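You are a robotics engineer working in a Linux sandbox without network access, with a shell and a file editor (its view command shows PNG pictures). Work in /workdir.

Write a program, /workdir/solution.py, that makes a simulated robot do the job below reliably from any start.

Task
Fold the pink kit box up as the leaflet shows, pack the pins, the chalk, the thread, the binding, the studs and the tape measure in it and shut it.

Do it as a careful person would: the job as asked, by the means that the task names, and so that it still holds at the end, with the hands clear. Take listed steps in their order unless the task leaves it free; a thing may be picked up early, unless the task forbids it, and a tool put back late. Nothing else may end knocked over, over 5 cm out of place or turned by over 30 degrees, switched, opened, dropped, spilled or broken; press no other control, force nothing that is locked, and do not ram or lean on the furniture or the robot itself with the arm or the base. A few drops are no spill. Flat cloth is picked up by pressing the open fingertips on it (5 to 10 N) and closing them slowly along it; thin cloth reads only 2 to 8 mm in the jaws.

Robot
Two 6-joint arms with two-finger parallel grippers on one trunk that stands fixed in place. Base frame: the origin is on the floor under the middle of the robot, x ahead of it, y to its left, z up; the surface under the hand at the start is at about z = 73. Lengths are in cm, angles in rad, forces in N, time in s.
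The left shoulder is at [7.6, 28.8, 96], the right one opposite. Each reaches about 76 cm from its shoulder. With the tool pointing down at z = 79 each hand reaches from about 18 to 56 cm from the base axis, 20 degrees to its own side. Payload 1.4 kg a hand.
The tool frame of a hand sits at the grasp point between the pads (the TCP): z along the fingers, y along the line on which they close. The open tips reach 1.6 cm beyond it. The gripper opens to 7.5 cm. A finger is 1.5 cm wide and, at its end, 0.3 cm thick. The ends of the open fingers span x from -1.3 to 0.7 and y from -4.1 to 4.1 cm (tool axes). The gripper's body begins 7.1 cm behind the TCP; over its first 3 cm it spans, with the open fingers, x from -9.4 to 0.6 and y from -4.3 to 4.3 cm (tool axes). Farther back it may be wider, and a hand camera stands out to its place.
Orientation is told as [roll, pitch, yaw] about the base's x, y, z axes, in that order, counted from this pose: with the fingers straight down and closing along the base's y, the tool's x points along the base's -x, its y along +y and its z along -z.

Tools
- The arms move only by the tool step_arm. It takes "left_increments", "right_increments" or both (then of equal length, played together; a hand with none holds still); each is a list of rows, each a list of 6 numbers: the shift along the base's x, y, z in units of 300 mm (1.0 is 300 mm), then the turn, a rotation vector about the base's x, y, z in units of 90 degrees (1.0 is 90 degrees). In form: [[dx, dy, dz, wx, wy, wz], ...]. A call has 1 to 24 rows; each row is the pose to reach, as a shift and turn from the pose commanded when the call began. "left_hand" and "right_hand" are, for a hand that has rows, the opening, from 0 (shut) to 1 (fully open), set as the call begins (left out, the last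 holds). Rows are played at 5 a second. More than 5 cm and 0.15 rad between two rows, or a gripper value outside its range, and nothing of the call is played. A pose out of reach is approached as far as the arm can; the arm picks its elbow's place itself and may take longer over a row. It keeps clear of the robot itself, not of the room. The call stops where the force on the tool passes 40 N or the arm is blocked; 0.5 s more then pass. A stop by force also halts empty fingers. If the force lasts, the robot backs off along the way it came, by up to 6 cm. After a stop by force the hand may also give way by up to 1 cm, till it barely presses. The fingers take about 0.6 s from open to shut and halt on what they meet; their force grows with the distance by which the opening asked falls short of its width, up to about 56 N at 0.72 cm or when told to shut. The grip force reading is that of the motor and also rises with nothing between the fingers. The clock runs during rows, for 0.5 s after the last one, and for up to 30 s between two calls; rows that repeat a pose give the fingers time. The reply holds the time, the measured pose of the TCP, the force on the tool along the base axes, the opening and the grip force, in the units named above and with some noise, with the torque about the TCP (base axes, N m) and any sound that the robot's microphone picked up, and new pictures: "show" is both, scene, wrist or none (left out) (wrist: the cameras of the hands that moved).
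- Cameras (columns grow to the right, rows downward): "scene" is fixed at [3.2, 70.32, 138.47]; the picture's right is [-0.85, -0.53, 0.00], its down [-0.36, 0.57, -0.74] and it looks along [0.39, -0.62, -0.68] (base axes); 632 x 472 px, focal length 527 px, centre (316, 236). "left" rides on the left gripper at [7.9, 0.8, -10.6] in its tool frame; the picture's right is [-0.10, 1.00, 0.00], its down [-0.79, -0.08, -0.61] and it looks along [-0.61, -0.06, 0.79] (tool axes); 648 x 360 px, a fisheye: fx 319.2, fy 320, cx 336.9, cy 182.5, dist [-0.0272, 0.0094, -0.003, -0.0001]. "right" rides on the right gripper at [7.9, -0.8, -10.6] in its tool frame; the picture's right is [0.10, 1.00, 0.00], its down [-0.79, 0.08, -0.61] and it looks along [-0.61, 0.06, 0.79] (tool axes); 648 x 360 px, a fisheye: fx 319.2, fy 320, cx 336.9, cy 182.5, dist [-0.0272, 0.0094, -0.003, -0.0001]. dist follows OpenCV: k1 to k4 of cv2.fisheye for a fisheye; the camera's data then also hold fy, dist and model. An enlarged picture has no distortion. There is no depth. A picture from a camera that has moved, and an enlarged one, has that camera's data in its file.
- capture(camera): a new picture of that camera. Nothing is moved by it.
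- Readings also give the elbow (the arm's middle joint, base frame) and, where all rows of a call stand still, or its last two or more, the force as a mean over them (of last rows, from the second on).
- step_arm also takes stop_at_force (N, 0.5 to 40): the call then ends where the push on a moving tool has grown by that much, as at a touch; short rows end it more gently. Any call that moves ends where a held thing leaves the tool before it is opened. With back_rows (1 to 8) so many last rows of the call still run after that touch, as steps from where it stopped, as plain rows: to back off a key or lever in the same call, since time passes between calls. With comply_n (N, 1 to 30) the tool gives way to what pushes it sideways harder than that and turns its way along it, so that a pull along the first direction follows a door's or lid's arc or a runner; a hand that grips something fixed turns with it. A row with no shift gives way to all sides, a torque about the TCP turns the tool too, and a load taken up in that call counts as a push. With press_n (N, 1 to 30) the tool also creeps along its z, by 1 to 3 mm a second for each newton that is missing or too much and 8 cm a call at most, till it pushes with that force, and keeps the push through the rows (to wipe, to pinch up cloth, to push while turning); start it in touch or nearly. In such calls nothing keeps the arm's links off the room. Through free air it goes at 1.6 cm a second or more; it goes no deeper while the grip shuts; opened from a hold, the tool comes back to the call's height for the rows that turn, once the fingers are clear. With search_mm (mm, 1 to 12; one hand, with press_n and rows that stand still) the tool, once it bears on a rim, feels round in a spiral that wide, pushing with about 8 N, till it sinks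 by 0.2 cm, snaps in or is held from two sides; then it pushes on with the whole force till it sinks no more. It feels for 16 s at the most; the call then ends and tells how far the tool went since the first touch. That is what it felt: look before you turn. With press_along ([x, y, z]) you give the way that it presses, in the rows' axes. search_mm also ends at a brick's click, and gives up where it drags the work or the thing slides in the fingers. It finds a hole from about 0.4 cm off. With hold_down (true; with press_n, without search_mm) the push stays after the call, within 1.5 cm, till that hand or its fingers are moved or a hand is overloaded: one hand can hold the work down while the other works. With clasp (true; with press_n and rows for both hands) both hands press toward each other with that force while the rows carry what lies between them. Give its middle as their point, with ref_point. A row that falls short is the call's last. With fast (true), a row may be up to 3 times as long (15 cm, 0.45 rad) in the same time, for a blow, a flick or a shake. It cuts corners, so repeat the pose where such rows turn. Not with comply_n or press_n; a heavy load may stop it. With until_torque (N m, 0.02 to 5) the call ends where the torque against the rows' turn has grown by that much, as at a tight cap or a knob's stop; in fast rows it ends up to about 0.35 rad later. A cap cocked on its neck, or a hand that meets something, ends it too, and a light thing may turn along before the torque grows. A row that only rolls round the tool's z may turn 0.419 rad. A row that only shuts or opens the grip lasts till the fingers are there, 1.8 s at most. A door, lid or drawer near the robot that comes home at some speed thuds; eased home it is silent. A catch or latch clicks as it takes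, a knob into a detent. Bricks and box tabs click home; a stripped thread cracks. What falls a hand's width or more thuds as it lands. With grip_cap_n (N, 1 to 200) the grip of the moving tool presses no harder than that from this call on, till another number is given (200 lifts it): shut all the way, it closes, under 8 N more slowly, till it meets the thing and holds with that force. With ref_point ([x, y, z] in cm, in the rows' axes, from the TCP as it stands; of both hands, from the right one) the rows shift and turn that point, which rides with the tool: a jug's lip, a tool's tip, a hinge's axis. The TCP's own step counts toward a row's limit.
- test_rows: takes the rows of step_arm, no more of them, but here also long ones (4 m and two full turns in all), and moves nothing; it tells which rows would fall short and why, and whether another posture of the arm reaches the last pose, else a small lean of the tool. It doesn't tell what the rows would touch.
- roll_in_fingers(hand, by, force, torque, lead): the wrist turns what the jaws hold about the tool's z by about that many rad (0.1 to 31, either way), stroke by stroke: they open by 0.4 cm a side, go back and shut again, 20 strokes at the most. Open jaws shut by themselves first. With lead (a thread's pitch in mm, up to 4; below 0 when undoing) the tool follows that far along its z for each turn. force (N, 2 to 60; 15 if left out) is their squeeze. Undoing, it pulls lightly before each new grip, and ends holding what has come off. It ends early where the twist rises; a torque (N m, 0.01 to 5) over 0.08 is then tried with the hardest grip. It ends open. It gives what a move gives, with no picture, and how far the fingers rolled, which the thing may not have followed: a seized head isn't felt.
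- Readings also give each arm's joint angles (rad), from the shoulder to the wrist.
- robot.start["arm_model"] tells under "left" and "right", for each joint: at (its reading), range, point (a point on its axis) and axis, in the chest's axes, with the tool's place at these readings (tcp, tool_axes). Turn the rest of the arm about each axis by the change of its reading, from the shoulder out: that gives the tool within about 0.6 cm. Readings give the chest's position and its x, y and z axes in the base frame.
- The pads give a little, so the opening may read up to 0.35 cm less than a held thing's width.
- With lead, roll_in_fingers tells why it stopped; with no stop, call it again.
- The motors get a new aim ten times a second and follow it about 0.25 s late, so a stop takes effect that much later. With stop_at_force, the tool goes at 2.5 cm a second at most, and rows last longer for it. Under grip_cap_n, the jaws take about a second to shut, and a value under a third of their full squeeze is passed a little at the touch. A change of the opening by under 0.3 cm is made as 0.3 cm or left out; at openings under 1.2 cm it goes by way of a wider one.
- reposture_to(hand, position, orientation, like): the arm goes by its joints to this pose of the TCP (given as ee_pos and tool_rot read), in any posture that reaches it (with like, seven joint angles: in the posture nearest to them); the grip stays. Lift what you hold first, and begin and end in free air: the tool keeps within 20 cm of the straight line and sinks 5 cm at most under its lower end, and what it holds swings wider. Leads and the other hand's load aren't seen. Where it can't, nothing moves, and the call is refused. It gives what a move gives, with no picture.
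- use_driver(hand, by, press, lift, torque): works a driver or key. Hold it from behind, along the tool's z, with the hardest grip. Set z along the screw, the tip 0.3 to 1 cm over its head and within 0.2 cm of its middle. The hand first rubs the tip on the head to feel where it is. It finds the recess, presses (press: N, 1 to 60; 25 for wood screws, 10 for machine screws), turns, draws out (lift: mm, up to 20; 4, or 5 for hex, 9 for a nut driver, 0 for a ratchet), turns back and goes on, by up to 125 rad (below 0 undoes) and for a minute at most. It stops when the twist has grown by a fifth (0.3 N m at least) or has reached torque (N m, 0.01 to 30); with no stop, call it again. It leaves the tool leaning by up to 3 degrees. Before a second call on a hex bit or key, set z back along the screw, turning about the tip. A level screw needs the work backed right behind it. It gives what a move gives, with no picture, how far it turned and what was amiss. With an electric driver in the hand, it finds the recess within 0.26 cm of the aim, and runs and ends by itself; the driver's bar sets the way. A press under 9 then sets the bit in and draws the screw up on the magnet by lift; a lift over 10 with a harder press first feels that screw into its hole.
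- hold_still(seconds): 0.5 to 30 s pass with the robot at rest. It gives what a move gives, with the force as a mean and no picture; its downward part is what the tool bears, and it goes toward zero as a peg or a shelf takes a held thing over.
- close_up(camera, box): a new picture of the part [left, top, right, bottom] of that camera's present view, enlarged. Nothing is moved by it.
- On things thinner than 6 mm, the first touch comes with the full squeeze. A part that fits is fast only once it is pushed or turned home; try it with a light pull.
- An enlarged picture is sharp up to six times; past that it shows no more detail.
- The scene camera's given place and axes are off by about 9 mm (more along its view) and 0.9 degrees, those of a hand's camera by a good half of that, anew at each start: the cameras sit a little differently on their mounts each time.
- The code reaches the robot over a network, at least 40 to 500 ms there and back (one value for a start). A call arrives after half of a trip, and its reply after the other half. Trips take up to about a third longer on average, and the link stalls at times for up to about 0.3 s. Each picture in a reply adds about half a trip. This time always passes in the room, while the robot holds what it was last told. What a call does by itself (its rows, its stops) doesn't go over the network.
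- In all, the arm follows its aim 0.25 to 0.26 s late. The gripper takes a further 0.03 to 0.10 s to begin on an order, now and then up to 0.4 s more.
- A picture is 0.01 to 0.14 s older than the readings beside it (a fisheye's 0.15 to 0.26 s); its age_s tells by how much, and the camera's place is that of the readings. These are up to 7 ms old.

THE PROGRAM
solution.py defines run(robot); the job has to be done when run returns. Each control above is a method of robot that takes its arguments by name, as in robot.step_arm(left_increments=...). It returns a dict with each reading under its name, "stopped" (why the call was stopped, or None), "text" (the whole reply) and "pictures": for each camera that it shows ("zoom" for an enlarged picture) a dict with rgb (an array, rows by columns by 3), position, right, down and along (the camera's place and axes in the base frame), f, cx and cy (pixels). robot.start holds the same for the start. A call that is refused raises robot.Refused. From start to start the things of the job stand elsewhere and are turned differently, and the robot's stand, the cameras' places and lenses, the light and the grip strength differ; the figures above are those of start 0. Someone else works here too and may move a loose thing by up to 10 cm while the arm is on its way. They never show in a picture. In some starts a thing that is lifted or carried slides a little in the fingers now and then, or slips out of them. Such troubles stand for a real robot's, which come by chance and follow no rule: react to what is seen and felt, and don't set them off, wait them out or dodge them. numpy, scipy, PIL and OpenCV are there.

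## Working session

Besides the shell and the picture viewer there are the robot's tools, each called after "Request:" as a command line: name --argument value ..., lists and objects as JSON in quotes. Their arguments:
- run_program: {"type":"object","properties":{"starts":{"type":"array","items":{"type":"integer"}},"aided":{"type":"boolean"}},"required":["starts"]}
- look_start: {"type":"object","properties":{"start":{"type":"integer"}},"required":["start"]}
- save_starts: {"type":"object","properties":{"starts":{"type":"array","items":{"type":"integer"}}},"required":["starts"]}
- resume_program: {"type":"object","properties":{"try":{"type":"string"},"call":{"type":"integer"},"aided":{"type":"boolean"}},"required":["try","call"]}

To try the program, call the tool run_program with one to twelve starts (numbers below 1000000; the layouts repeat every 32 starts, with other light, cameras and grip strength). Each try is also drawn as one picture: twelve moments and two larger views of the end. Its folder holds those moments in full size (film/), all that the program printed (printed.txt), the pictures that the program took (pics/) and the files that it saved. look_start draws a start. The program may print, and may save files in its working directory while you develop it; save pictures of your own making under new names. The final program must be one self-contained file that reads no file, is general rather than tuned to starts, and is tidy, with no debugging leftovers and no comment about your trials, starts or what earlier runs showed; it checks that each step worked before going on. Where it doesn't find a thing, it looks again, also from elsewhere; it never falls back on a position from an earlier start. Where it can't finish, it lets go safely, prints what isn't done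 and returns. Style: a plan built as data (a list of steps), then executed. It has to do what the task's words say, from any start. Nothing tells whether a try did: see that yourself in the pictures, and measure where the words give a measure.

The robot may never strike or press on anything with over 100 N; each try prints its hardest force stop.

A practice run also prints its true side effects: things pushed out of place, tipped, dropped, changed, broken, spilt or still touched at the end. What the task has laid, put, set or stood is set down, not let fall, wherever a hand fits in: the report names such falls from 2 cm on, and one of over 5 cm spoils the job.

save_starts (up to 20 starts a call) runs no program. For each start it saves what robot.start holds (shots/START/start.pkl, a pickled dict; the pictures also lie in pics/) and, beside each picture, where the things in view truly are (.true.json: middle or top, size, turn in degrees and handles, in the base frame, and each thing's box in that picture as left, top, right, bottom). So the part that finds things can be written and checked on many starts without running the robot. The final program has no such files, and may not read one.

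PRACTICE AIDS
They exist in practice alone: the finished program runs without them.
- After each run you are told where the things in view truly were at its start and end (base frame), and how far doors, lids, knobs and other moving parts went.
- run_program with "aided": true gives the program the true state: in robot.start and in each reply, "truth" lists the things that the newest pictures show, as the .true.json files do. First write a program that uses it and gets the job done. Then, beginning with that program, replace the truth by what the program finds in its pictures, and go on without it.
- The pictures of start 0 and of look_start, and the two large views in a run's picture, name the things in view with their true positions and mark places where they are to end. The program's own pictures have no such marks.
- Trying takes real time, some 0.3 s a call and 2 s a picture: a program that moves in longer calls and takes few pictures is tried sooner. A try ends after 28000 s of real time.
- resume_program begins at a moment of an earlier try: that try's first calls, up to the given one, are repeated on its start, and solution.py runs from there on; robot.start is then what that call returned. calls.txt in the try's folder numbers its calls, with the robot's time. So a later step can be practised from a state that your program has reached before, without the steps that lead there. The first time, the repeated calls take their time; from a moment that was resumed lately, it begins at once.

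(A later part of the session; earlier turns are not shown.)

```bash
cd /workdir && cat src/g_site.py
```

```text
# ---------------------------------------------------------------- hands on the card

@dataclass(frozen=True)
class Section:
    """An upright plane across a crease, in the box's frame: u runs outward from the origin, v up from the table.

    The jaws close within this plane, the camera is on one side of it, and the tool may be pitched out of it.
    """
    origin: tuple
    outward: tuple
    facing: int = 1
    pitch: float = 0

    @classmethod
    def across(cls, crease, facing, pitch=0, along=0.0):
        """At a crease of the flat blank, shifted along it toward the camera's side."""
        panel = BLANK[crease]
        return cls(tuple(panel.hinge + along * facing * np.array(panel.outward)[::-1] * (-1, 1)), panel.outward, facing, pitch)

    def vector(self, uv):
        return np.array((*self.outward, 0.0)) * uv[0] + UP * uv[1]

    def tip(self, uv, tilt, off=0.0, force=(0, 0), bearing=None):
        """The wrist tilted outward, and at uv the point between the fingertips, or that off cm farther out.

        The force acts there too, unless bearing says how far out it does.
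        """
        axes = axes_of(self.vector(-polar(90 - tilt)), self.facing * np.cross(UP, self.vector((1, 0)))) @ rot(Y, self.pitch)
        place = (*self.origin, 0) + self.vector(uv - off * polar(-tilt)) - TIP * axes[:, 2]
        outer = axes[:, 1] @ self.vector(polar(-tilt))
        return Aim(pose(place, axes), self.vector(force), np.array([0, outer * (off if bearing is None else bearing), TIP]))

    def grip(self, angle, radius, press=0):
        """Holding by its faces a flap that stands at this angle, and pressing its crease onto the table."""
        aim = self.tip((0, CARD / 2) + radius * polar(angle), 90 - angle, force=(0, -press))
        return replace(aim, point=((*self.origin, 0) - aim.pose[:3, 3]) @ aim.pose[:3, :3])


@dataclass(frozen=True)
class Grasp:
    """The left hand taking a flap of this length, at rest at this angle, by its faces."""
    section: Section
    length: float
    rest: float

    @property
    def tilt(self):
        return float(np.clip(66 - self.rest, 0, 40))

    @property
    def overlap(self):
        lowest = 0.45 + 0.75 * abs(np.sin(np.radians(self.section.pitch)))
        return min(2.2, (self.length * polar(self.rest)[1] - lowest) / polar(self.tilt)[0])

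    @property
    def radius(self):
        return self.length - self.overlap - 0.3 * min(1, abs(90 - self.tilt - self.rest) / 28)

    def scoop(self, out, width=3.3):
        """The outer finger reaching under the flap's edge, so far out from it."""
        tip = self.length * polar(self.rest) - self.overlap * polar(90 - self.tilt) + (0.15 + out, 0)
        return self.section.tip(tip, self.tilt, width / 2)

    def at(self, angle, press=0):
        return self.section.grip(angle, self.radius, press)

    def above(self):
        return self.scoop(1.1).backed(6)

    def aims(self):
        return [self.above(), self.scoop(1.1), self.at(90 - self.tilt, 4)]

    def take(self, rig):
        """From above, close the jaws on the flap."""
        if self.overlap < 0.4:
            raise Trouble('the flap lies too flat')
        rig.follow('left', [self.scoop(1.1).backed(3)], pace=1.5, width=3.3, free=True)
        rig.follow('left', [self.scoop(1.1), self.scoop(0.1)], pace=0.7)
        rig.follow('left', [self.scoop(0.1, 1.5)], width=1.5, cap=40)
        rig.follow('left', [self.at(90 - self.tilt)], pace=0.6, width=0, rest=4)
        if not 0.05 < rig.width('left') < 0.7:
            raise Trouble('the flap is not between the jaws')

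    def swing(self, rig, start, end):
        rig.follow('left', [self.at(angle, 5) for angle in np.linspace(start, end, int(abs(end - start) / 6) + 2)])

    def let_go(self, rig, angle, rest):
        """Open as far as the flap springs back from this angle, and draw off it."""
        rig.follow('left', [self.at(angle)], pace=0.8)
        rig.grip('left', max(3, 2 * self.length * abs(polar(angle - rest)[1]) + 1.2), rest=3)
        rig.follow('left', [self.at(angle).backed(6)], pace=2, rest=2)


PITCHES = 0, 10, -10, 20, -20, 30, -30


# ---------------------------------------------------------------- where to work

EASY, FIT = 2.0, 0.7
# The share of an aim's force that must be reached; the right hand only holds down.
NEEDED = {'left': 1.0, 'right': 0.68}
LIFTED = 17


@dataclass(frozen=True)
class Way:
    """A way to do a step: its choice, the aims in the box's frame that the hands must reach, and its drawback.

    With points to hold, the right hand presses the box down at one of them, in a stance found for the purpose.
    With the poses of the card's panels, a wrist that comes low has to keep clear of them,
    and they have to keep out of the room that is wanted: balls (x, y, z, radius) in the base frame.
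    """
    choice: object
    left: list = ()
    right: list = ()
    drawback: float = 0
    hold: list = ()
    stance: Aim = None
    card: np.ndarray = None
    room: list = ()


class Site(Rig):
    """The rig, with the means to judge where the box should lie and to bring it there."""

    def __init__(self, robot):
        super().__init__(robot)
        self.tries = Counter()

    def lenience(self, step):
        """The degrees by which a fold may fall short, once doing it again has not helped."""
        return 3 * max(0, self.tries[step] - 1)

    def ease(self, hand, aim):
        """How comfortably an arm takes up each of a stack of aims; below 0 it cannot."""
        errors = self.belief.x[SLOT[hand]]

        def gap_as_read(q):
            return trunk_gap(hand, twisted(chain(hand, q)[0], np.r_[-errors[10:13], 0, 0, 0]))

        q = joints(hand, aim.pose) - errors[:6]
        ease = 10 * joint_room(q)
        near = ease > 0
        aim = replace(aim, pose=aim.pose[near], force=np.broadcast_to(aim.force, (len(near), 3))[near])
        limits = [ease[near], gap_as_read(q[near]) - 0.8, self.room_gap(balls(hand, aim.pose), BALLS[:, 3]) + 1]
        if aim.force.any():
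            q, lean = aim.leaning(hand)
            limits += [10 * joint_room(q - errors[:6]) + 0.7, gap_as_read(q - errors[:6]) - 0.3, MAX_LEAN + 0.7 - NEEDED[hand] * lean]
        ease[near] = np.min(limits, 0)
        return ease

    def wrist_ease(self, hand, T, frames, card):
        """How well the wrist's motor clears the table, the surroundings and the card, with the box at each of the frames."""
        motor = motor_balls(hand, *chain(hand, joints(hand, T))[1:])
        local = carried(np.linalg.inv(frames), motor)
        gaps = np.minimum(card_gap(card, local), local[..., 2]).min(-1) - MOTOR
        return np.minimum(gaps - 0.5, self.room_gap(motor, MOTOR))

    def rate(self, way, frames, bar=0):
        """The least ease along a way, for the box lying at each of the frames; exact only where above the bar."""
        rating = np.full(len(frames), EASY)
        if len(way.hold):
            rating = np.minimum(rating, (68 - norm((carried(frames, way.hold) - SHOULDER['right'])[..., :2]).min(-1)) / 4)
        if len(way.room):
            rating = np.minimum(rating, (card_gap(way.card, carried(np.linalg.inv(frames), way.room[:, :3])) - way.room[:, 3]).min(-1))
        for hand in HANDS:
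            for aim in getattr(way, hand)[::-1]:
                alive = rating > bar
                if alive.any():
                    rating[alive] = np.minimum(rating[alive], self.ease(hand, aim.within(frames[alive])))
                    if way.card is not None and aim.pose[2, 2] > -0.75:
                        alive = rating > bar
                        rating[alive] = np.minimum(rating[alive], self.wrist_ease(hand, frames[alive] @ aim.pose, frames[alive], way.card))
        return rating

    def rate_best(self, ways, frames):
        """For each of the frames, the rating of the best of these ways, less its drawback; 0 if none will do."""
        best = np.zeros(len(frames))
        for way in ways:
            best = np.maximum(best, (1 - way.drawback) * self.rate(way, frames, best / (1 - way.drawback)))
        return best

    def find_stance(self, way, angles, frame):
        """How well the right hand can hold the box down clear of the card and the left arm, and the aim for it."""
        which, swing, tilt, roll = np.array(list(product(range(len(way.hold)), range(-60, 61, 20), range(10, 60, 9),
                                                         range(-120, 121, 30)))).T
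        tips = carried(frame, way.hold)[which]
        ahead = tips - SHOULDER['right']
        ahead = np.c_[polar(np.degrees(np.arctan2(ahead[:, 1], ahead[:, 0])) + swing), 0 * swing]
        axes = axes_of(ahead * polar(tilt)[:, 1:] - UP * polar(tilt)[:, :1], -ahead) @ rot(UP, roll[:, None])
        aim = Aim(pose(tips - TIP * axes[..., 2], axes), -14 * UP)
        rating = np.minimum(self.ease('right', aim), self.ease('right', aim.shifted(8 * UP)))
        for refused in self.refused:
            rating[norm(balls('right', aim.pose) - balls('right', refused)).max(-1) < 5] = 0
        alive = np.flatnonzero(rating > 0)
        poses = np.linalg.inv(frame) @ aim.pose
        rating[alive] = np.minimum(rating[alive], 1.3 * (body_gap(poses[alive], angles, 0) - 0.5))
        gap = np.where(rating > 0, 6.0, 0)
        for left in way.left:
            alive = np.flatnonzero(gap > 0)
            pressing = chain('right', replace(aim, pose=aim.pose[alive]).command('right'))[0]
            gap[alive] = np.minimum(gap[alive], arms_gap('right', np.array([aim.pose[alive], pressing]), frame @ left.pose).min(0))
        rating = np.minimum(rating, gap / 2)
        best = np.argmax(np.minimum(rating, 1.3) + gap / 8 - tilt / 200 - 0.03 * which - 9 * (rating <= 0))
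        return rating[best], Aim(poses[best])

    def choose(self, ways, frame):
        """The best of these ways for the box lying there, and its rating."""
        rated = [((1 - way.drawback) * self.rate(way, frame[None])[0], way) for way in ways]
        best = 0, None
        for rating, way in sorted(rated, key=lambda pair: -pair[0])[:3]:
            if rating > best[0] and len(way.hold):
                ease, stance = self.find_stance(way, self.belief.angles, frame)
                rating, way = min(rating, ease), replace(way, stance=stance)
            if rating > best[0]:
                best = rating, way
        return best

    def leeway(self, frames):
        """For the box at each of the frames: its gap to the surroundings, or its want of support."""
        rim = rim_points(fold(self.belief.angles))
        hull = cv2.convexHull(rim[:, :2].astype(np.float32))[:, 0]
        points = carried(frames, np.r_[rim[::20], np.c_[hull, 0 * hull[:, 0]]])
        strays = [norm(PLANE[..., :2] - spot[:2]) - 5 for name, (spot, foot) in self.things.items() if not foot and name not in self.packed]
        gap = np.minimum(lookup(np.min([self.room.to_board, self.room.to_tall, *strays], 0), points), norm(points[..., :2]) - 14).min(-1)
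        floor = carried(frames, [(0, 0, 0), *[(*corner, 0) for corner in BLANK['floor'].outline]])
        support = lookup(self.room.to_edge, floor) - (7, -3, -3, -3, -3)
        return np.minimum(gap, support.min(-1))

    def approach(self, hand, aim, width, way):
        """Fly to an aim over the box and look from there; follow the box if it has moved."""
        if not self.arms[OTHER[hand]].aim.force.any():
            self.park(OTHER[hand])
        for _ in range(3):
            self.fly(hand, aim.within(self.frame).pose, width, floor=3)
            shift = self.look(hand)
            if shift > 1 and self.rate(way, self.frame[None])[0] <= 0:
                raise Trouble('the box has moved out of reach')
            if shift < 2:
                return
        raise Trouble('the box does not lie still')

    def hold_down(self, way, force):
        """Press the box onto the table with the right hand's shut fingers."""
        self.approach('right', way.stance.shifted(8 * UP), 0, way)
        self.follow('right', [way.stance.shifted(3 * UP), way.stance.shifted(1.8 * UP)], pace=1.8, free=True)
        try:
            self.follow('right', [way.stance, replace(way.stance, force=-force * UP)], pace=0.5)
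        except Halted:
            if norm((self.local('right') - way.stance.pose)[:3, 3]) > 3:
                raise
            self.move('right', [Aim(self.tool('right'), -0.75 * force * UP)], pace=0.5)

    def rehearse(self, way):
        """Ask the robot whether the left arm can go this way beside the right one."""
        aims = [replace(aim, pose=self.belief.read_tool('left', aim.pose)) for aim in (aim.within(self.frame) for aim in way.left)]
        commands = np.array([chain('left', aim.command('left'))[0] for aim in aims])
        if 'other arm' in self.call('test_rows', left_increments=as_rows(self.arms['left'].command, commands))['text']:
            raise Trouble('the arms would meet')

    def lift_holder(self, way):
        self.follow('right', [way.stance, way.stance.shifted(8 * UP)], pace=2)

    def handles(self):
        """The ways to move the box: by a side that stands up, or else by the fingertips pressed on its floor."""
        angles, ways = self.belief.angles, []
        for side, facing, pitch in product(('left side', 'right side'), (1, -1), PITCHES):
            grasp = Grasp(Section.across(side, facing, pitch, 1), WALL, angles[side])
            if grasp.rest > LIFTED and body_gap(grasp.at(90).pose, angles, CARD, [side]) > 0.6:
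                ways.append(Way((side, grasp), [grasp.at(90).backed(6), grasp.at(90)], drawback=abs(pitch) / 100))
        if max(angles['left side'], angles['right side']) < 45:
            for y, turn in product((-5, 5), range(0, 360, 90)):
                drag = Section((0, y), tuple(polar(turn))).tip((0, CARD), 0, force=(0, -9))
                ways.append(Way(None, [drag.shifted(7 * UP), drag], drawback=0.5))
        return ways

    def routes(self, handles):
        """A grid of free spots, and the cheapest route to each: nodes count the spots unheld, then held by each handle."""
        here = self.belief.spot
        offsets = np.stack(np.meshgrid(np.arange(-40, 41, 2), np.arange(-60, 61, 2), np.arange(-180, 180, 6), indexing='ij'), -1)
        spots, away = here + offsets, norm(offsets * (1, 1, 0.4))
        inside = (away == 0) | (spots[..., 0] > 18) & (norm(spots[..., :2] - SHOULDER['left'][:2]) < 66)
        leeway = np.full(inside.shape, -np.inf)
        leeway[inside] = self.leeway(lying(spots[inside]))
        free = leeway > np.minimum(1.0, leeway[away == 0] - 0.8 + 0.15 * away)
        index = np.where(free, np.cumsum(free).reshape(free.shape) - 1, -1)
        spots, leeway, frames, count, start = spots[free], leeway[free], lying(spots[free]), free.sum(), index[away == 0][0]

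        moves = [m for m in product((-1, 0, 1), repeat=3) if m > (0, 0, 0)]
        padded = np.pad(np.pad(index, ((1, 1), (1, 1), (0, 0)), constant_values=-1), ((0, 0), (0, 0), (1, 1)), 'wrap')
        pairs = [np.c_[np.arange(count), np.roll(padded, np.negative(m), (0, 1, 2))[1:-1, 1:-1, 1:-1][free],
                       np.full(count, round(10 * norm(np.array(m) * (2, 2, 1.5))))] for m in moves]
        a, b, length = np.concatenate([pair[pair[:, 1] >= 0] for pair in pairs]).T
        links = []
        for layer, way in enumerate(handles, 1):
            ease = self.rate(way, frames)
            strain = 1 + 2 * way.drawback + 2 * np.maximum(0, 2.5 - leeway) + np.maximum(0, 1.5 - ease)
            ok = (ease[a] > 0.4) & (ease[b] > 0.4) & (bool(way.choice) | (spots[a, 2] == spots[b, 2]))
            stops = np.flatnonzero(ease > 0.4)
            takes = stops[self.rate(Way(None, way.choice[1].aims() if way.choice else []), frames[stops]) > 0.25]
            held, effort = layer * count, length[ok] / 40 * (strain[a[ok]] + strain[b[ok]])
            links += [(a[ok] + held, b[ok] + held, effort), (b[ok] + held, a[ok] + held, effort),
                      (takes, takes + held, np.full(len(takes), 60.0 if way.choice else 120.0)), (stops + held, stops, np.ones(len(stops)))]
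        a, b, effort = map(np.concatenate, zip(*links))
        graph = sparse.coo_matrix((effort, (a, b)), ((len(handles) + 1) * count,) * 2).tocsr()
        cost, came = dijkstra(graph, indices=start, return_predecessors=True)
        return spots, cost[:count] + 8 * np.maximum(0, 3 - leeway) + 20 * np.maximum(0, FRONT + 1 - spots[:, 0]), came

    def best_spot(self, spots, cost, steps):
        """The worth and number of the spot that suits the first of these steps, and as many of the next as may be."""
        frames, angles = lying(spots), self.belief.angles
        ways, alive = steps[0].ways(self, angles), np.flatnonzero(np.isfinite(cost))
        worth = np.full(len(spots), -np.inf)
        worth[alive] = -cost[alive]
        for k, step in enumerate(steps[:6]):
            rating = self.rate_best(step.ways(self, angles), frames[alive])
            worth[alive] += np.interp(rating, (0, FIT, EASY), (0, 70, 90)) if k else np.interp(rating, (0, FIT, EASY), (-600, 0, 90))
            worth[alive[rating <= 0]] -= 0 if k else np.inf
            alive, angles = alive[rating > 0.5 * FIT], {**angles, **step.outcome}
        best = -np.inf, None
        for _ in range(25):
            spot = worth.argmax()
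            if worth[spot] <= best[0]:
                break
            shortfall = self.rate_best(ways, frames[[spot]])[0] - self.choose(ways, frames[spot])[0]
            if shortfall < self.rate_best(ways, frames[[spot]])[0] and worth[spot] - 150 * shortfall > best[0]:
                best = worth[spot] - 150 * shortfall, spot
            worth[norm(np.c_[spots[:, :2] - spots[spot, :2], wrap(spots[:, 2] - spots[spot, 2]) / 3]) < 5] = -np.inf
        return best

    def first_leg(self, steps):
        """The handle and the spots for the first part of the way to a better place, or nothing if there is none."""
        handles = self.handles()
        spots, cost, came = self.routes(handles)
        nodes = [self.best_spot(spots, cost, steps)[1]]
        if nodes[0] is None:
            raise Trouble('there is no place at which it can be done')
        while came[nodes[-1]] >= 0:
            nodes.append(came[nodes[-1]])
        layers, places = np.divmod(nodes[-2::-1], len(spots))
        if len(layers):
            path = spots[places[:layers.argmin()]]
            path[:, 2] = np.unwrap(path[:, 2], period=360)
            path[1:-1] = (path[:-2] + path[1:-1] + path[2:]) / 3
            return handles[layers[0] - 1], path

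    def slide(self, handle, path):
        """Slide the box over the table through these spots."""
        planned = self.belief.spot.copy()
        side, grasp = handle.choice or (None, None)
        self.approach('left', grasp.above() if grasp else handle.left[0], 3.3 if grasp else 6, handle)
        shift = self.belief.spot - planned
        if norm(shift * (1, 1, 0.3)) > 2:
            return
        frames = lying(path + np.linspace(1, 0, len(path))[:, None] * shift)
        if grasp:
            grasp = replace(grasp, rest=self.belief.angles[side])
            grasp.take(self)
            grasp.swing(self, 90 - grasp.tilt, 90)
            self.move('left', [grasp.at(90, 0.5).within(T) for T in frames], pace=2)
            self.belief.expect_spot(path[-1])
            self.belief.expect({side: max(grasp.rest, 50)}, 4)
            grasp.let_go(self, 90, self.belief.angles[side])
        else:
            above, drag = handle.left
            self.follow('left', [drag.shifted(1.2 * UP), drag.shifted(0), drag], pace=0.5)
            pulls = 4 * unit(np.diff(frames[:, :3, 3], axis=0))
            self.move('left', [replace(drag.within(T), force=drag.force + pull) for T, pull in zip(frames[1:], pulls)], pace=1, rest=2)
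            self.belief.expect_spot(path[-1], 2)
            self.follow('left', [drag.shifted(0), above], pace=1.5)
        self.look('left', 'scene')

    def prepare(self, steps):
        """Bring the box to where the first of these steps can be done, and return the way to do it."""
        for _ in range(7):
            rating, way = self.choose(steps[0].ways(self, self.belief.angles), self.frame)
            leg = rating < FIT and self.first_leg(steps)
            if not leg:
                break
            self.slide(*leg)
        if way is None:
            raise Trouble('the box does not lie where it can be worked on')
        return way
```

```bash
cd /workdir && cat src/k_plan.py && cat src/t_plan.py && cat src/dev.sh src/build.sh
```

```text
# ---------------------------------------------------------------- the job

class Bench(Site):
    """The site, with what is known of the things to pack."""

    def __init__(self, robot):
        super().__init__(robot)
        self.sights = []

    def foot_at(self, place):
        """The height above the table of what lies under a place."""
        if card_gap(self.belief.frames(), np.array([*place[:2], TABLE + CARD / 2])) < 0.1:
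            return CARD
        return BOARD if self.room is None or lookup(self.room.to_board, place[None])[0] < 0 else 0

    def spot_thing(self, name, views, miss, within=14):
        """Note where these views show a thing, if any does; its yaw stays as near as it can to what it was."""
        fits = [fit for view in views for fit in find_thing(view, THINGS[name], self.foot_at)
                if fit[0] < miss and (name not in self.things or norm(fit[1][:2] - self.things[name][0][:2]) < within)]
        if not fits:
            return False
        _, spot, foot = min(fits, key=lambda fit: fit[0])
        yaw = self.things[name][0][2] if name in self.things else 0
        self.things[name] = np.array([*spot[:2], yaw if THINGS[name].round else yaw + wrap(2 * (spot[2] - yaw)) / 2]), foot
        x, y, _ = carried(np.linalg.inv(self.frame), [(*spot[:2], TABLE)])[0]
        self.packed.pop(name, None)
        if abs(x) < 9.2 and abs(y) < 6.6:
            self.packed[name] = np.array([x, y, spot[2] - self.belief.spot[2]])
        return True

    def view(self, camera):
        shot = self.picture(camera)
        return self.belief.true_view(shot.view, shot.tool)

    def locate(self, name, hand, miss=0.3):
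        """Measure where a thing lies, and return whether the hand's camera shows it from where it is."""
        if self.spot_thing(name, [self.view(hand)], miss):
            return True
        self.hunt(name)
        return False

    def hunt(self, name):
        """Look for a thing from above where it last was, then all over the table."""
        targets = [self.things[name][0][:2]] if name in self.things else []
        for target in targets + [(x, y) for y in (-20, 0, 20, -35, 35) for x in (52, 32)]:
            hand = 'right' if target[1] < 5 else 'left'
            for _ in self.tour(hand, np.array(target), 1, (15,), 5):
                if self.spot_thing(name, [self.view(hand), self.view('scene')], 0.3, np.inf):
                    return
        raise Trouble(f'the {name} cannot be found')

    def viewpoints(self, hand, target, count, heights):
        """Poses, as unlike each other as may be, from which a hand's camera looks at a place on the table."""
        height, lean, azimuth, roll = np.array(list(product(heights, (0, 18, 36), range(0, 360, 45), range(0, 360, 30)))).T
        ahead = np.c_[polar(azimuth), 0 * azimuth]
        axes = axes_of(ahead * polar(lean)[:, 1:] - UP * polar(lean)[:, :1], -ahead) @ rot(UP, roll[:, None])
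        eye, sight = axes @ (7.9, 0, -10.6), axes @ (-0.61, 0, 0.79)
        places = (*target, TABLE) - eye + sight * ((height + eye[:, 2]) / np.minimum(sight[:, 2], -0.1))[:, None]
        poses = pose(places, axes)[sight[:, 2] < -0.5]
        q = joints(hand, poses)
        poses = poses[(joint_room(q) > 0.15) & (abs(q[:, 0]) < 1.22) & (self.clearances(hand, poses).min(0) > 2.5)]
        chosen, q = [], joints(hand, poses)
        novelty = -poses[:, 2, :3] @ (-0.61, 0, 0.79)
        for _ in range(min(count, len(poses))):
            chosen.append(novelty.argmax())
            novelty = norm(q[:, None] - q[chosen]).min(1)
        return poses[sorted(chosen, key=lambda k: q[k, 5])]

    def tour(self, hand, target, count, heights, floor):
        """Stop with the open hand at each viewpoint to which there is a free way."""
        self.park(OTHER[hand])
        for T in self.viewpoints(hand, target, count, heights):
            if self.flight(hand, T, floor)[0] > -1:
                self.fly(hand, T, JAWS, floor)
                yield

    def chart(self, *cameras):
        """Look at the box, and add the pictures to the map of the table and the things on it."""
        shots = [self.picture(camera) for camera in cameras]
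        if not self.belief.spot.any():
            self.belief.expect_spot(self.search([self.belief], shots).belief.spot)
        self.see(shots)
        self.sights += [(self.belief.true_view(shot.view, shot.tool), shot.hidden) for shot in shots]
        for name in THINGS:
            self.spot_thing(name, [view for view, _ in self.sights[-len(shots):]], 0.2 if name in self.things else 0.5)
        self.room = Room(self.sights, self.belief.frames(), np.array([spot[:2] for spot, _ in self.things.values()]))

    def survey(self):
        """Find everything, and learn the errors of the arms and cameras by viewing the flat blank from several sides."""
        for hand in HANDS:
            shot = self.picture(hand)
            self.belief.see_fingers(shot.view, shot.tool)
        self.chart('scene', *HANDS)
        for hand in HANDS:
            self.park(hand)
        self.chart('scene')
        for hand, y, count in (('right', 7, 4), ('left', -6, 3), ('left', 14, 3)):
            target = min(carried(self.frame, [(x, y + dy, 0) for x in (-6, 6) for dy in (-8, 8)])[:, :2],
                         key=lambda place: norm(place - SHOULDER[hand][:2]))
            for _ in self.tour(hand, target, count, (9, 13), 4):
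                self.chart(hand)
        for name in THINGS:
            if name not in self.things:
                self.hunt(name)

    def find_again(self):
        """Look at the box from high up with each hand in turn, and find it wherever it is and however its lid stands."""
        shots = [self.picture(hand) for hand in HANDS for _ in self.tour(hand, self.belief.spot[:2], 2, (24, 28), 15)]
        self.park('right')
        self.see(shots + [self.picture('scene')], [lid_angles(total) for total in (0, 25, 50, 75, 100)] if self.packed else [])

    def retreat(self):
        """Let go of the card and take both hands up and away, whichever can go first."""
        for hand in 2 * HANDS:
            if not self.parked(hand):
                with suppress(Trouble):
                    here = Aim(self.tool(hand))
                    self.move(hand, [here], pace=2, width=max(3, self.width(hand) + 1), rest=2)
                    if self.clearances(hand, here.pose)[2:].min() < 2:
                        self.move(hand, [here.backed(4), here.backed(4).shifted(4 * UP)], pace=1.5)
                with suppress(Trouble):
                    self.park(hand)


def make_plan(first, second):
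    """The leaflet's steps, then the packing, then the lid; first and second name the two sides."""
    on_lid = tuple(product((0, 6, -6), (13, 20, 4)))
    at_the_ends, on_flap = ((0, -3), (0, 26), (7, 22), (-7, 22), (5, -3), (-5, -3)), ((7, 30), (-7, 30))
    plan = []
    for side in (first, second):
        plan += [Prise(f'{side} side', 1.2), Fold(f'{side} side', 146, 76)]
    plan += [Ear(f'{side} front ear', on_lid, 16) for side in (first, second)]
    plan += [Prise('inner wall', 0.4, 37), RaiseFront(), RollOver()]
    plan += [Ear(f'{side} back ear', at_the_ends + on_flap, 10) for side in (first, second)]
    for side in (first, second):
        plan += [Prise(f'{side} wing', 1.0), Fold(f'{side} wing', 156, 87)]
    plan += [Prise('lid flap', 1.0), Fold('lid flap', 102, 52)]
    # The back ears are checked once more, for one that has been brushed outward pins the back wall down.
    plan += [Ear(f'{side} back ear', at_the_ends, 10) for side in (first, second)]
    for name in THINGS:
        plan += [Fetch(name), Pack(name)]
    return plan + [CreaseLid(), Shut()]


def best_plan(rig):
    """The plan that begins with the side that is easier to get at."""
    spots, cost, _ = rig.routes(rig.handles())
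    return max(make_plan('left', 'right'), make_plan('right', 'left'), key=lambda plan: rig.best_spot(spots, cost, plan[:2])[0])


def execute(rig, plan, at=0):
    """Do each step until it is seen to be done, going back to the one before if that has come undone."""
    while at < len(plan):
        step = plan[at]
        if step.done(rig):
            at += 1
        elif at and not plan[at - 1].done(rig):
            at -= 1
        elif rig.tries[step] == step.tries:
            return plan[at:]
        else:
            rig.tries[step] += 1
            rig.worked |= Counter(step.outcome)
            try:
                step.perform(rig, rig.prepare([later for later in plan[at:] if not later.done(rig)]))
            except Trouble as trouble:
                print(f'While {step}: {trouble}')
                recover(rig)
    return []


def recover(rig):
    for _ in range(3):
        try:
            rig.retreat()
            rig.belief.loosen(0.7, 2, 4)
            rig.find_again()
            return
        except Trouble as trouble:
            print(f'While drawing back: {trouble}')


def run(robot):
    rig = Bench(robot)
    try:
        rig.survey()
        left = execute(rig, best_plan(rig))
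    except Trouble as trouble:
        left = [f'everything ({trouble})']
    with suppress(Trouble):
        rig.retreat()
    print('Not done: ' + ', '.join(map(str, left)) if left else 'The box is folded, packed and shut.')
import pickle,time,sys,glob
exec(''.join(open(f).read() for f in sorted(glob.glob('/workdir/src/[a-k]_*.py'))))
np.set_printoptions(precision=1,suppress=True,linewidth=200)
ROOMS=pickle.load(open('/tmp/rooms.pkl','rb'))
def make(s):
    if '_' in s:
        G={'__name__':'x'}; exec(open('/workdir/src/t_room.py').read(),G); r,_=G['fresh'](s); rig=Bench(r.robot); rig.room=Room.__new__(Room); rig.room.__dict__.update(r.room.__dict__); rig.belief=Belief(r.belief.x,r.belief.P); rig.things=r.things; return rig
    s=int(s)
    class R: start=pickle.load(open(f'/workdir/shots/{s}/start.pkl','rb'))
    spot,room,places,tr=ROOMS[s]; rig=Bench(R); rig.room=Room.__new__(Room); rig.room.__dict__.update(room); rig.belief.expect_spot(spot)
    for n,p in zip(THINGS,places): rig.things[n]=np.array([*p,tr.get(n,tr['binding'])['yaw']]),.9
    return rig
if __name__=='__main__':
  for s in sys.argv[1:]:
    rig=make(s); plan=best_plan(rig); out=f'{s} {rig.belief.spot}:'; t0=time.time(); legs=[]
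    def slide(h,path):
        global out
        rig.belief.expect_spot(path[-1]); out+=f" >{'drag' if not h.choice else ''}({path[-1][0]:.0f},{path[-1][1]:.0f},{wrap(path[-1][2]):.0f})"; legs.append(1)
        if h.choice: rig.belief.expect({h.choice[0]:max(50,rig.belief.angles[h.choice[0]])})
    rig.slide=slide
    for k,st in enumerate(plan):
        if st.done(rig): continue
        try: rig.prepare(plan[k:]); r=rig.choose(st.ways(rig,rig.belief.angles),rig.frame)[0]; out+=f' {type(st).__name__[:2]}'+(f'{r:.1f}' if r<1 else '')
        except Trouble as e: out+=f' !!{type(st).__name__}'
        if st.outcome: rig.belief.expect(st.outcome)
        if isinstance(st,Pack): rig.packed[st.name]=0
        if isinstance(st,Fetch):
            w=rig.choose(st.ways(rig,rig.belief.angles),rig.frame)[1]
            if w and w.choice: rig.things[st.name]=w.choice[1],0; out+=f'{w.choice[1]}'
    print(out,len(legs),'legs',round(time.time()-t0),'s',flush=True)
#!/bin/bash
# dev.sh "python lines" [RUN STATEPREFIX] : build with the overlay; with RUN, resume from a saved state (prints the call number)
cd /workdir/src; echo "$1" > /tmp/cfg.py
if [ -n "$2" ]; then python3 - "$2" "$3" >> /tmp/cfg.py <<'PY'
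import sys,glob,pickle,base64,zlib,re,numpy as np
d=glob.glob('/workdir/runs/'+sys.argv[1].replace('_','_start')+('' if '_' in sys.argv[1] else '*'))[0]; f=sorted(glob.glob(d+'/state_'+sys.argv[2]+'*'))[0]; s=pickle.load(open(f,'rb'))
s['room']={k:v.astype('f4') for k,v in s['room'].items()}
L=[l.split() for l in open(d+'/calls.txt') if 'hold_still' in l]; l=min(L,key=lambda l:abs(float(l[1])-s['time']))
print(d.split('/')[-1],f.split('/')[-1],'call',l,file=sys.stderr)
print("DEV['resume']=pickle.loads(zlib.decompress(base64.b64decode(%r)))"%base64.b64encode(zlib.compress(pickle.dumps(s))))
PY
fi
./build.sh z_dev.py /tmp/cfg.py
#!/bin/bash
# build.sh [overlay.py ...] : concatenate the sources (and development overlays) into solution.py
cd /workdir/src; cat [a-k]_*.py "$@" > ../solution.py; python3 -m py_compile ../solution.py && wc -l ../solution.py; rm -rf ../__pycache__
```

```bash
cd /workdir && cat src/h_steps.py
```

```text
# ---------------------------------------------------------------- folding the tray

def sections(crease, pitches):
    """The sections at which a flap may be worked, each with its drawback."""
    for pitch, share, facing in product(pitches, (0, 0.34, -0.34), (1, -1)):
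        if share >= 0 or not pitch:
            yield Section.across(crease, facing, pitch, share * BLANK[crease].breadth), abs(pitch) / 100 + abs(share) / 6


def flat_points(*places):
    return [(x, y, CARD) for x, y in places]


@dataclass(frozen=True)
class Prise:
    """Lift a flap off the table: one fingertip presses inside its crease, the other pushes its edge, and the hand rolls."""
    crease: str
    inside: float
    roll: float = 42
    tries = 12
    PRESS = 20
    GAP = 1.42

    def __str__(self):
        return f'lifting the {self.crease}'

    @property
    def outcome(self):
        return {self.crease: 24}

    def done(self, rig):
        return rise(rig.belief.angles, self.crease) >= np.degrees(np.arcsin(self.GAP / BLANK[self.crease].length))

    def span(self, angle, roll=0):
        """The opening that reaches from the inner fingertip to the edge of the flap."""
        return self.inside * polar(roll)[0] + polar(angle - roll) @ (BLANK[self.crease].length, CARD / 2)

    def rolled(self, section, rest, roll, press):
        angle = roll + np.degrees(np.arcsin(polar(rest)[1] + self.inside * polar(roll)[1] / BLANK[self.crease].length))
        return section.tip((-self.inside, CARD), -roll, -self.span(angle, roll) / 2, (-0.15 * press, -press))

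    def leaving(self, section):
        return section.tip((-self.inside - 1, 2), -self.roll, -3.4)

    @staticmethod
    def viewing(section):
        return section.tip((0, 6), -25)

    def ways(self, rig, angles):
        ways = []
        for section, drawback in sections(self.crease, (0,)):
            aims = [self.rolled(section, 0, roll, self.PRESS) for roll in (0, self.roll)]
            if body_gap(stacked(aims), angles, 6.4).min() > 0.3:
                aims = [aims[0].backed(7), *aims, self.leaving(section), self.viewing(section)]
                ways.append(Way(section, aims, drawback=drawback, card=fold(angles)))
        return ways

    def perform(self, rig, way):
        section, rest = way.choice, max(0, rise(rig.belief.angles, self.crease))
        span = self.span(rest)
        width = min(JAWS, span + 1.3)
        landing = span - self.inside + 0.8 - width

        def level(u, v, width, press=0, pull=0):
            return section.tip((u, v), 2.5, -width / 2, (-pull, -press), -0.1 * width * (pull > 0))

        rig.approach('left', level(landing, 7, width), width, way)
        rig.follow('left', [level(landing, 1.4, width)], pace=2, free=True)
        rig.follow('left', [level(landing, CARD, width), level(landing, CARD, width, 8)], pace=0.5)
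        rig.follow('left', [level(-self.inside, CARD, span, 8)], width=span - 0.05, cap=20, rest=2)
        rig.follow('left', [level(-self.inside, CARD, span, self.PRESS, 3)], pace=0.8, rest=0)
        rig.grip('left', span - 2.5, cap=8)
        rig.follow('left', [self.rolled(section, rest, roll, self.PRESS) for roll in np.linspace(0, self.roll, 8)])
        rig.follow('left', [section.tip((-self.inside, CARD), -self.roll, -3.4, (0, -12))], width=6.8)
        rig.follow('left', [section.tip((-self.inside, CARD), -self.roll, -3.4), self.leaving(section), self.viewing(section)], pace=2, rest=2)
        own = rig.belief.angles[self.crease]
        rig.belief.expect({self.crease: own + 12}, 8)
        rig.look('left', doubts=[{self.crease: own}, {self.crease: own + 26}])


@dataclass(frozen=True)
class Fold:
    """Take a lifted flap by its faces, and hold it overbent so that it springs back to the wanted angle."""
    crease: str
    to: float
    enough: float
    tries = 5
    KEPT = 0.58

    def __str__(self):
        return f'folding the {self.crease}'

    @property
    def outcome(self):
        return {self.crease: self.KEPT * self.to}

    def done(self, rig):
        return rig.belief.angles[self.crease] >= self.enough - rig.lenience(self)

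    def ways(self, rig, angles):
        ways = []
        for section, drawback in sections(self.crease, PITCHES):
            grasp = Grasp(section, BLANK[self.crease].length, angles[self.crease])
            turning = [grasp.at(angle, 5) for angle in (90, (90 + self.to) / 2, self.to)]
            low = body_gap(stacked(turning), angles, CARD, BLANK).min()
            skip = [name for name in PANELS if rides_on(name, self.crease)] + [BLANK[self.crease].parent]
            if low > -0.1 and body_gap(stacked(grasp.aims() + turning), angles, CARD, skip).min() > 0.1:
                ways.append(Way(grasp, grasp.aims() + turning, drawback=drawback, card=fold(angles)))
        return ways

    def perform(self, rig, way):
        rig.approach('left', way.choice.above(), 3.3, way)
        grasp = replace(way.choice, rest=rig.belief.angles[self.crease])
        rest = self.outcome[self.crease]
        grasp.take(rig)
        grasp.swing(rig, 90 - grasp.tilt, self.to)
        rig.wait(22)
        grasp.swing(rig, self.to, rest + 3)
        grasp.let_go(rig, rest + 3, rest)
        rig.belief.expect(self.outcome)
        rig.belief.expect({name: -7 for name in CREASES if BLANK[name].parent == self.crease}, 3)
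        rig.belief.loosen(0.4, 1.5, 0)
        rig.look('left', 'scene', doubts=[{self.crease: grasp.rest}])


@dataclass(frozen=True)
class Ear:
    """Take an ear from above and swing it in about its upright crease, while the other hand holds the box down."""
    crease: str
    hold: tuple
    press: float
    tries = 6
    ENOUGH = 78

    def __str__(self):
        return f'turning in the {self.crease}'

    @property
    def outcome(self):
        return {self.crease: 88}

    def done(self, rig):
        return rig.belief.angles[self.crease] >= self.ENOUGH - rig.lenience(self)

    def at(self, angles, angle, facing):
        """With the camera toward the ear's free end (facing 1), the fingers' slope needs more room from the crease."""
        panel = BLANK[self.crease]
        up, out = X * np.sign(panel.hinge[0]), np.array((*panel.outward, 0))
        radius = panel.length - (1.3 if facing > 0 else 1.6)
        place = up * (HALF_LENGTH + 2.44 + TIP) + out * (abs(panel.hinge[1]) + radius)
        return Aim(pose(place, axes_of(-up, facing * out))).within(fold({**angles, self.crease: angle})[PANELS.index(self.crease)])

    def ways(self, rig, angles):
        ways = []
        for facing, to, drawback in ((-1, 155, 0), (1, 148, 0.3)):
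            aims = [self.at(angles, angle, facing) for angle in np.linspace(angles[self.crease], to, 4)]
            ways.append(Way((facing, to), [aims[0].backed(5), *aims, aims[2].backed(6)], drawback=drawback, hold=flat_points(*self.hold)))
        return ways

    def perform(self, rig, way):
        facing, to = way.choice
        rig.hold_down(way, self.press)
        rig.approach('left', way.left[0], 3, way)
        rig.rehearse(way)
        angles, rest = rig.belief.angles, 0.58 * to

        def swing(start, end):
            rig.follow('left', [self.at(angles, angle, facing) for angle in np.linspace(start, end, int(abs(end - start) / 6) + 2)])

        start = self.at(angles, angles[self.crease], facing)
        rig.follow('left', [start.backed(3)], pace=1.5, free=True)
        rig.follow('left', [start], pace=1)
        rig.grip('left', 0, cap=25, rest=5)
        if not 0.05 < rig.width('left') < 0.7:
            raise Trouble('the ear is not between the jaws')
        swing(angles[self.crease], to)
        rig.wait(15)
        swing(to, rest)
        rig.grip('left', 2.3)
        rig.follow('left', [self.at(angles, rest, facing).backed(6)], pace=2, rest=2)
        rig.lift_holder(way)
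        rig.belief.expect({self.crease: rest}, 8)
        rig.look('left', 'right', doubts=[{self.crease: angles[self.crease]}, {self.crease: rest - 25}])


FLOOR_POINTS = flat_points((0, 2), (4, 2), (-4, 2), (0, 4.5), (4, 4.5), (-4, 4.5))


def roll_of(angles):
    """How far the inner wall is turned in from the front wall."""
    return angles['wall top'] + angles['inner wall']


@dataclass(frozen=True)
class RaiseFront:
    """Take the lifted inner wall and draw the front wall upright by it."""
    tries = 5
    outcome = {'front wall': 49, 'inner wall': 23}

    def __str__(self):
        return 'raising the front wall'

    def done(self, rig):
        return rig.belief.angles['front wall'] >= 42 or roll_of(rig.belief.angles) > 70

    @staticmethod
    def at(grasp, wall, end, force):
        """The front wall and the gripped inner wall at these angles to the table."""
        tip = (-WALL - TOP, CARD / 2) + WALL * polar(wall) + TOP * polar((wall + end) / 2) + grasp.radius * polar(end)
        return grasp.section.tip(tip, 90 - end, force=force * polar(wall + 90))

    def ways(self, rig, angles):
        ways = []
        for section, drawback in sections('inner wall', PITCHES[:5]):
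            grasp = Grasp(section, INNER, rise(angles, 'inner wall'))
            aims = grasp.aims() + [self.at(grasp, 45, 75, 5), self.at(grasp, 90, 100, 5)]
            if body_gap(stacked(aims), angles, CARD, ['inner wall']).min() > 0.4:
                ways.append(Way(grasp, aims, drawback=drawback, hold=FLOOR_POINTS))
        return ways

    def perform(self, rig, way):
        rig.hold_down(way, 18)
        rig.approach('left', way.choice.above(), 3.3, way)
        rig.rehearse(way)
        grasp = replace(way.choice, rest=rise(rig.belief.angles, 'inner wall'))
        grasp.take(rig)
        rising = zip(np.linspace(0, 90, 12), np.linspace(90 - grasp.tilt, 100, 12), [0, 3] + [5] * 10)
        rig.follow('left', [self.at(grasp, *stage) for stage in rising])
        rig.wait(10)
        rig.follow('left', [self.at(grasp, *stage) for stage in np.linspace((90, 100, 5), (52, 72, 0), 6)])
        rig.grip('left', 3)
        rig.follow('left', [self.at(grasp, 52, 72, 0).backed(6)], pace=2, rest=2)
        rig.lift_holder(way)
        before = {crease: rig.belief.angles[crease] for crease in self.outcome}
        rig.belief.expect(self.outcome, 8)
        rig.look('left', 'right', doubts=[before])


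@dataclass(frozen=True)
class RollOver:
    """Push the front wall up, roll the inner wall over it between the jaws, and press with the palm till its tabs click."""
    tries = 6
    outcome = {'front wall': 90, 'wall top': 80, 'inner wall': 100, 'left side': 89, 'right side': 89}
    # The inner fingertip's u and v, the opening, the tilt, and the force along u and v.
    STROKE = ((7.5, 13, 3.9, 0, 0, 0), (7.5, 7.2, 3.9, 0, 0, 0), (4.5, 7.4, 3.9, 0, 0, 0), (2, 8, 3.9, 0, -2, 0), (0, 8, 3.9, 0, -3, 0),
              (-1.2, 7.6, 3.9, 0, -4, -2), (-2.1, 6.5, 3.9, 0, -2, -5), (-2.3, 5, 3.9, 0, 0, -6), (-2.3, 3.8, 3.4, 0, 0, -6))
    # The same for an inner wall that has been rolled in before: the outer finger brings the front wall up.
    GATHER = ((-2.7, 12, 7.2, 0, 0, 0), (-2.7, 6.5, 7.2, 0, 0, 0), (-2.7, 3.1, 7.2, 0, 0, 0), (-4.5, 3.8, 7.2, 5, 0, 0),
              (-4.6, 4.9, 6, 11, -2, 0), (-5.7, 5.5, 6, 15, -3, 0), (-3.8, 5, 4, 15, 0, 0), (-2.6, 3.9, 2.8, 0, 0, -4))
    SQUEEZE = (-1.9, 3, 2.7, 0, 0, -6), (-1.3, 2.2, 1.9, 0, 0, -6), (-0.8, 2, 1, 0, 0, -3)
    # Under each of these forces of the palm the jaws ease and shut, so that the tabs slide over the floor into their slots.
    PRESSES = 26, 28, 30, 30, 33, 33, 35

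    def __str__(self):
        return 'locking the inner wall'

    def done(self, rig):
        angles = rig.belief.angles
        return angles['front wall'] > 80 and rise(angles, 'inner wall') > 255

    @staticmethod
    def stroke(section, u, v, width, tilt, *force):
        return section.tip((u, v), tilt, -width / 2, force)

    @staticmethod
    def palm(section, v, pitch, press=0):
        aim = replace(section, pitch=pitch).tip((-TOP / 2, v), 0, force=(0, -press))
        return replace(aim, point=np.array([-9.4, 0, -6.6]))

    def ways(self, rig, angles):
        stages = (self.GATHER if roll_of(angles) > 99 else self.STROKE) + self.SQUEEZE
        return [Way((section, stages), [self.stroke(section, *stages[k]) for k in (0, 1, 5, -1)] + [self.palm(section, 1.5, 24, 35)],
                    hold=FLOOR_POINTS) for section in (Section.across('front wall', facing, 0, 5) for facing in (1, -1))]

    def perform(self, rig, way):
        (section, stages), clicks = way.choice, rig.clicks
        rig.hold_down(way, 18)
        rig.approach('left', way.left[0], stages[0][2], way)
        rig.rehearse(way)
        rig.follow('left', [way.left[1]], pace=2, free=True)
        for width, run in groupby(stages[2:], lambda stage: stage[2]):
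            rig.follow('left', [self.stroke(section, *stage) for stage in run], pace=0.9 if width > 3.5 else 0.4, width=width, cap=200, rest=2)
        rig.grip('left', 0, rest=5)
        rig.grip('left', 1.3)
        rig.follow('left', [self.palm(section, 2.6, 0), self.palm(section, 2.6, 24)])
        for press, width in product(self.PRESSES, (1.22, 0)):
            if rig.clicks < clicks + 2:
                with suppress(Halted):
                    rig.follow('left', [self.palm(section, 1.5, 24, press)], pace=0.5, width=width, rest=10)
        rig.follow('left', [self.palm(section, 2.5, 24)], pace=2)
        rig.grip('left', 3 if rig.clicks > clicks else JAWS)
        rig.follow('left', [self.palm(section, 9, 24), self.palm(section, 10, 0)], pace=2, rest=2)
        rig.lift_holder(way)
        sprung = [{'front wall': wall, 'wall top': 39, 'inner wall': 73} for wall in (53, 35, 70)]
        rig.belief.expect(self.outcome, 4)
        rig.look('left', 'right', 'scene', doubts=[] if rig.clicks >= clicks + 2 else sprung)
```

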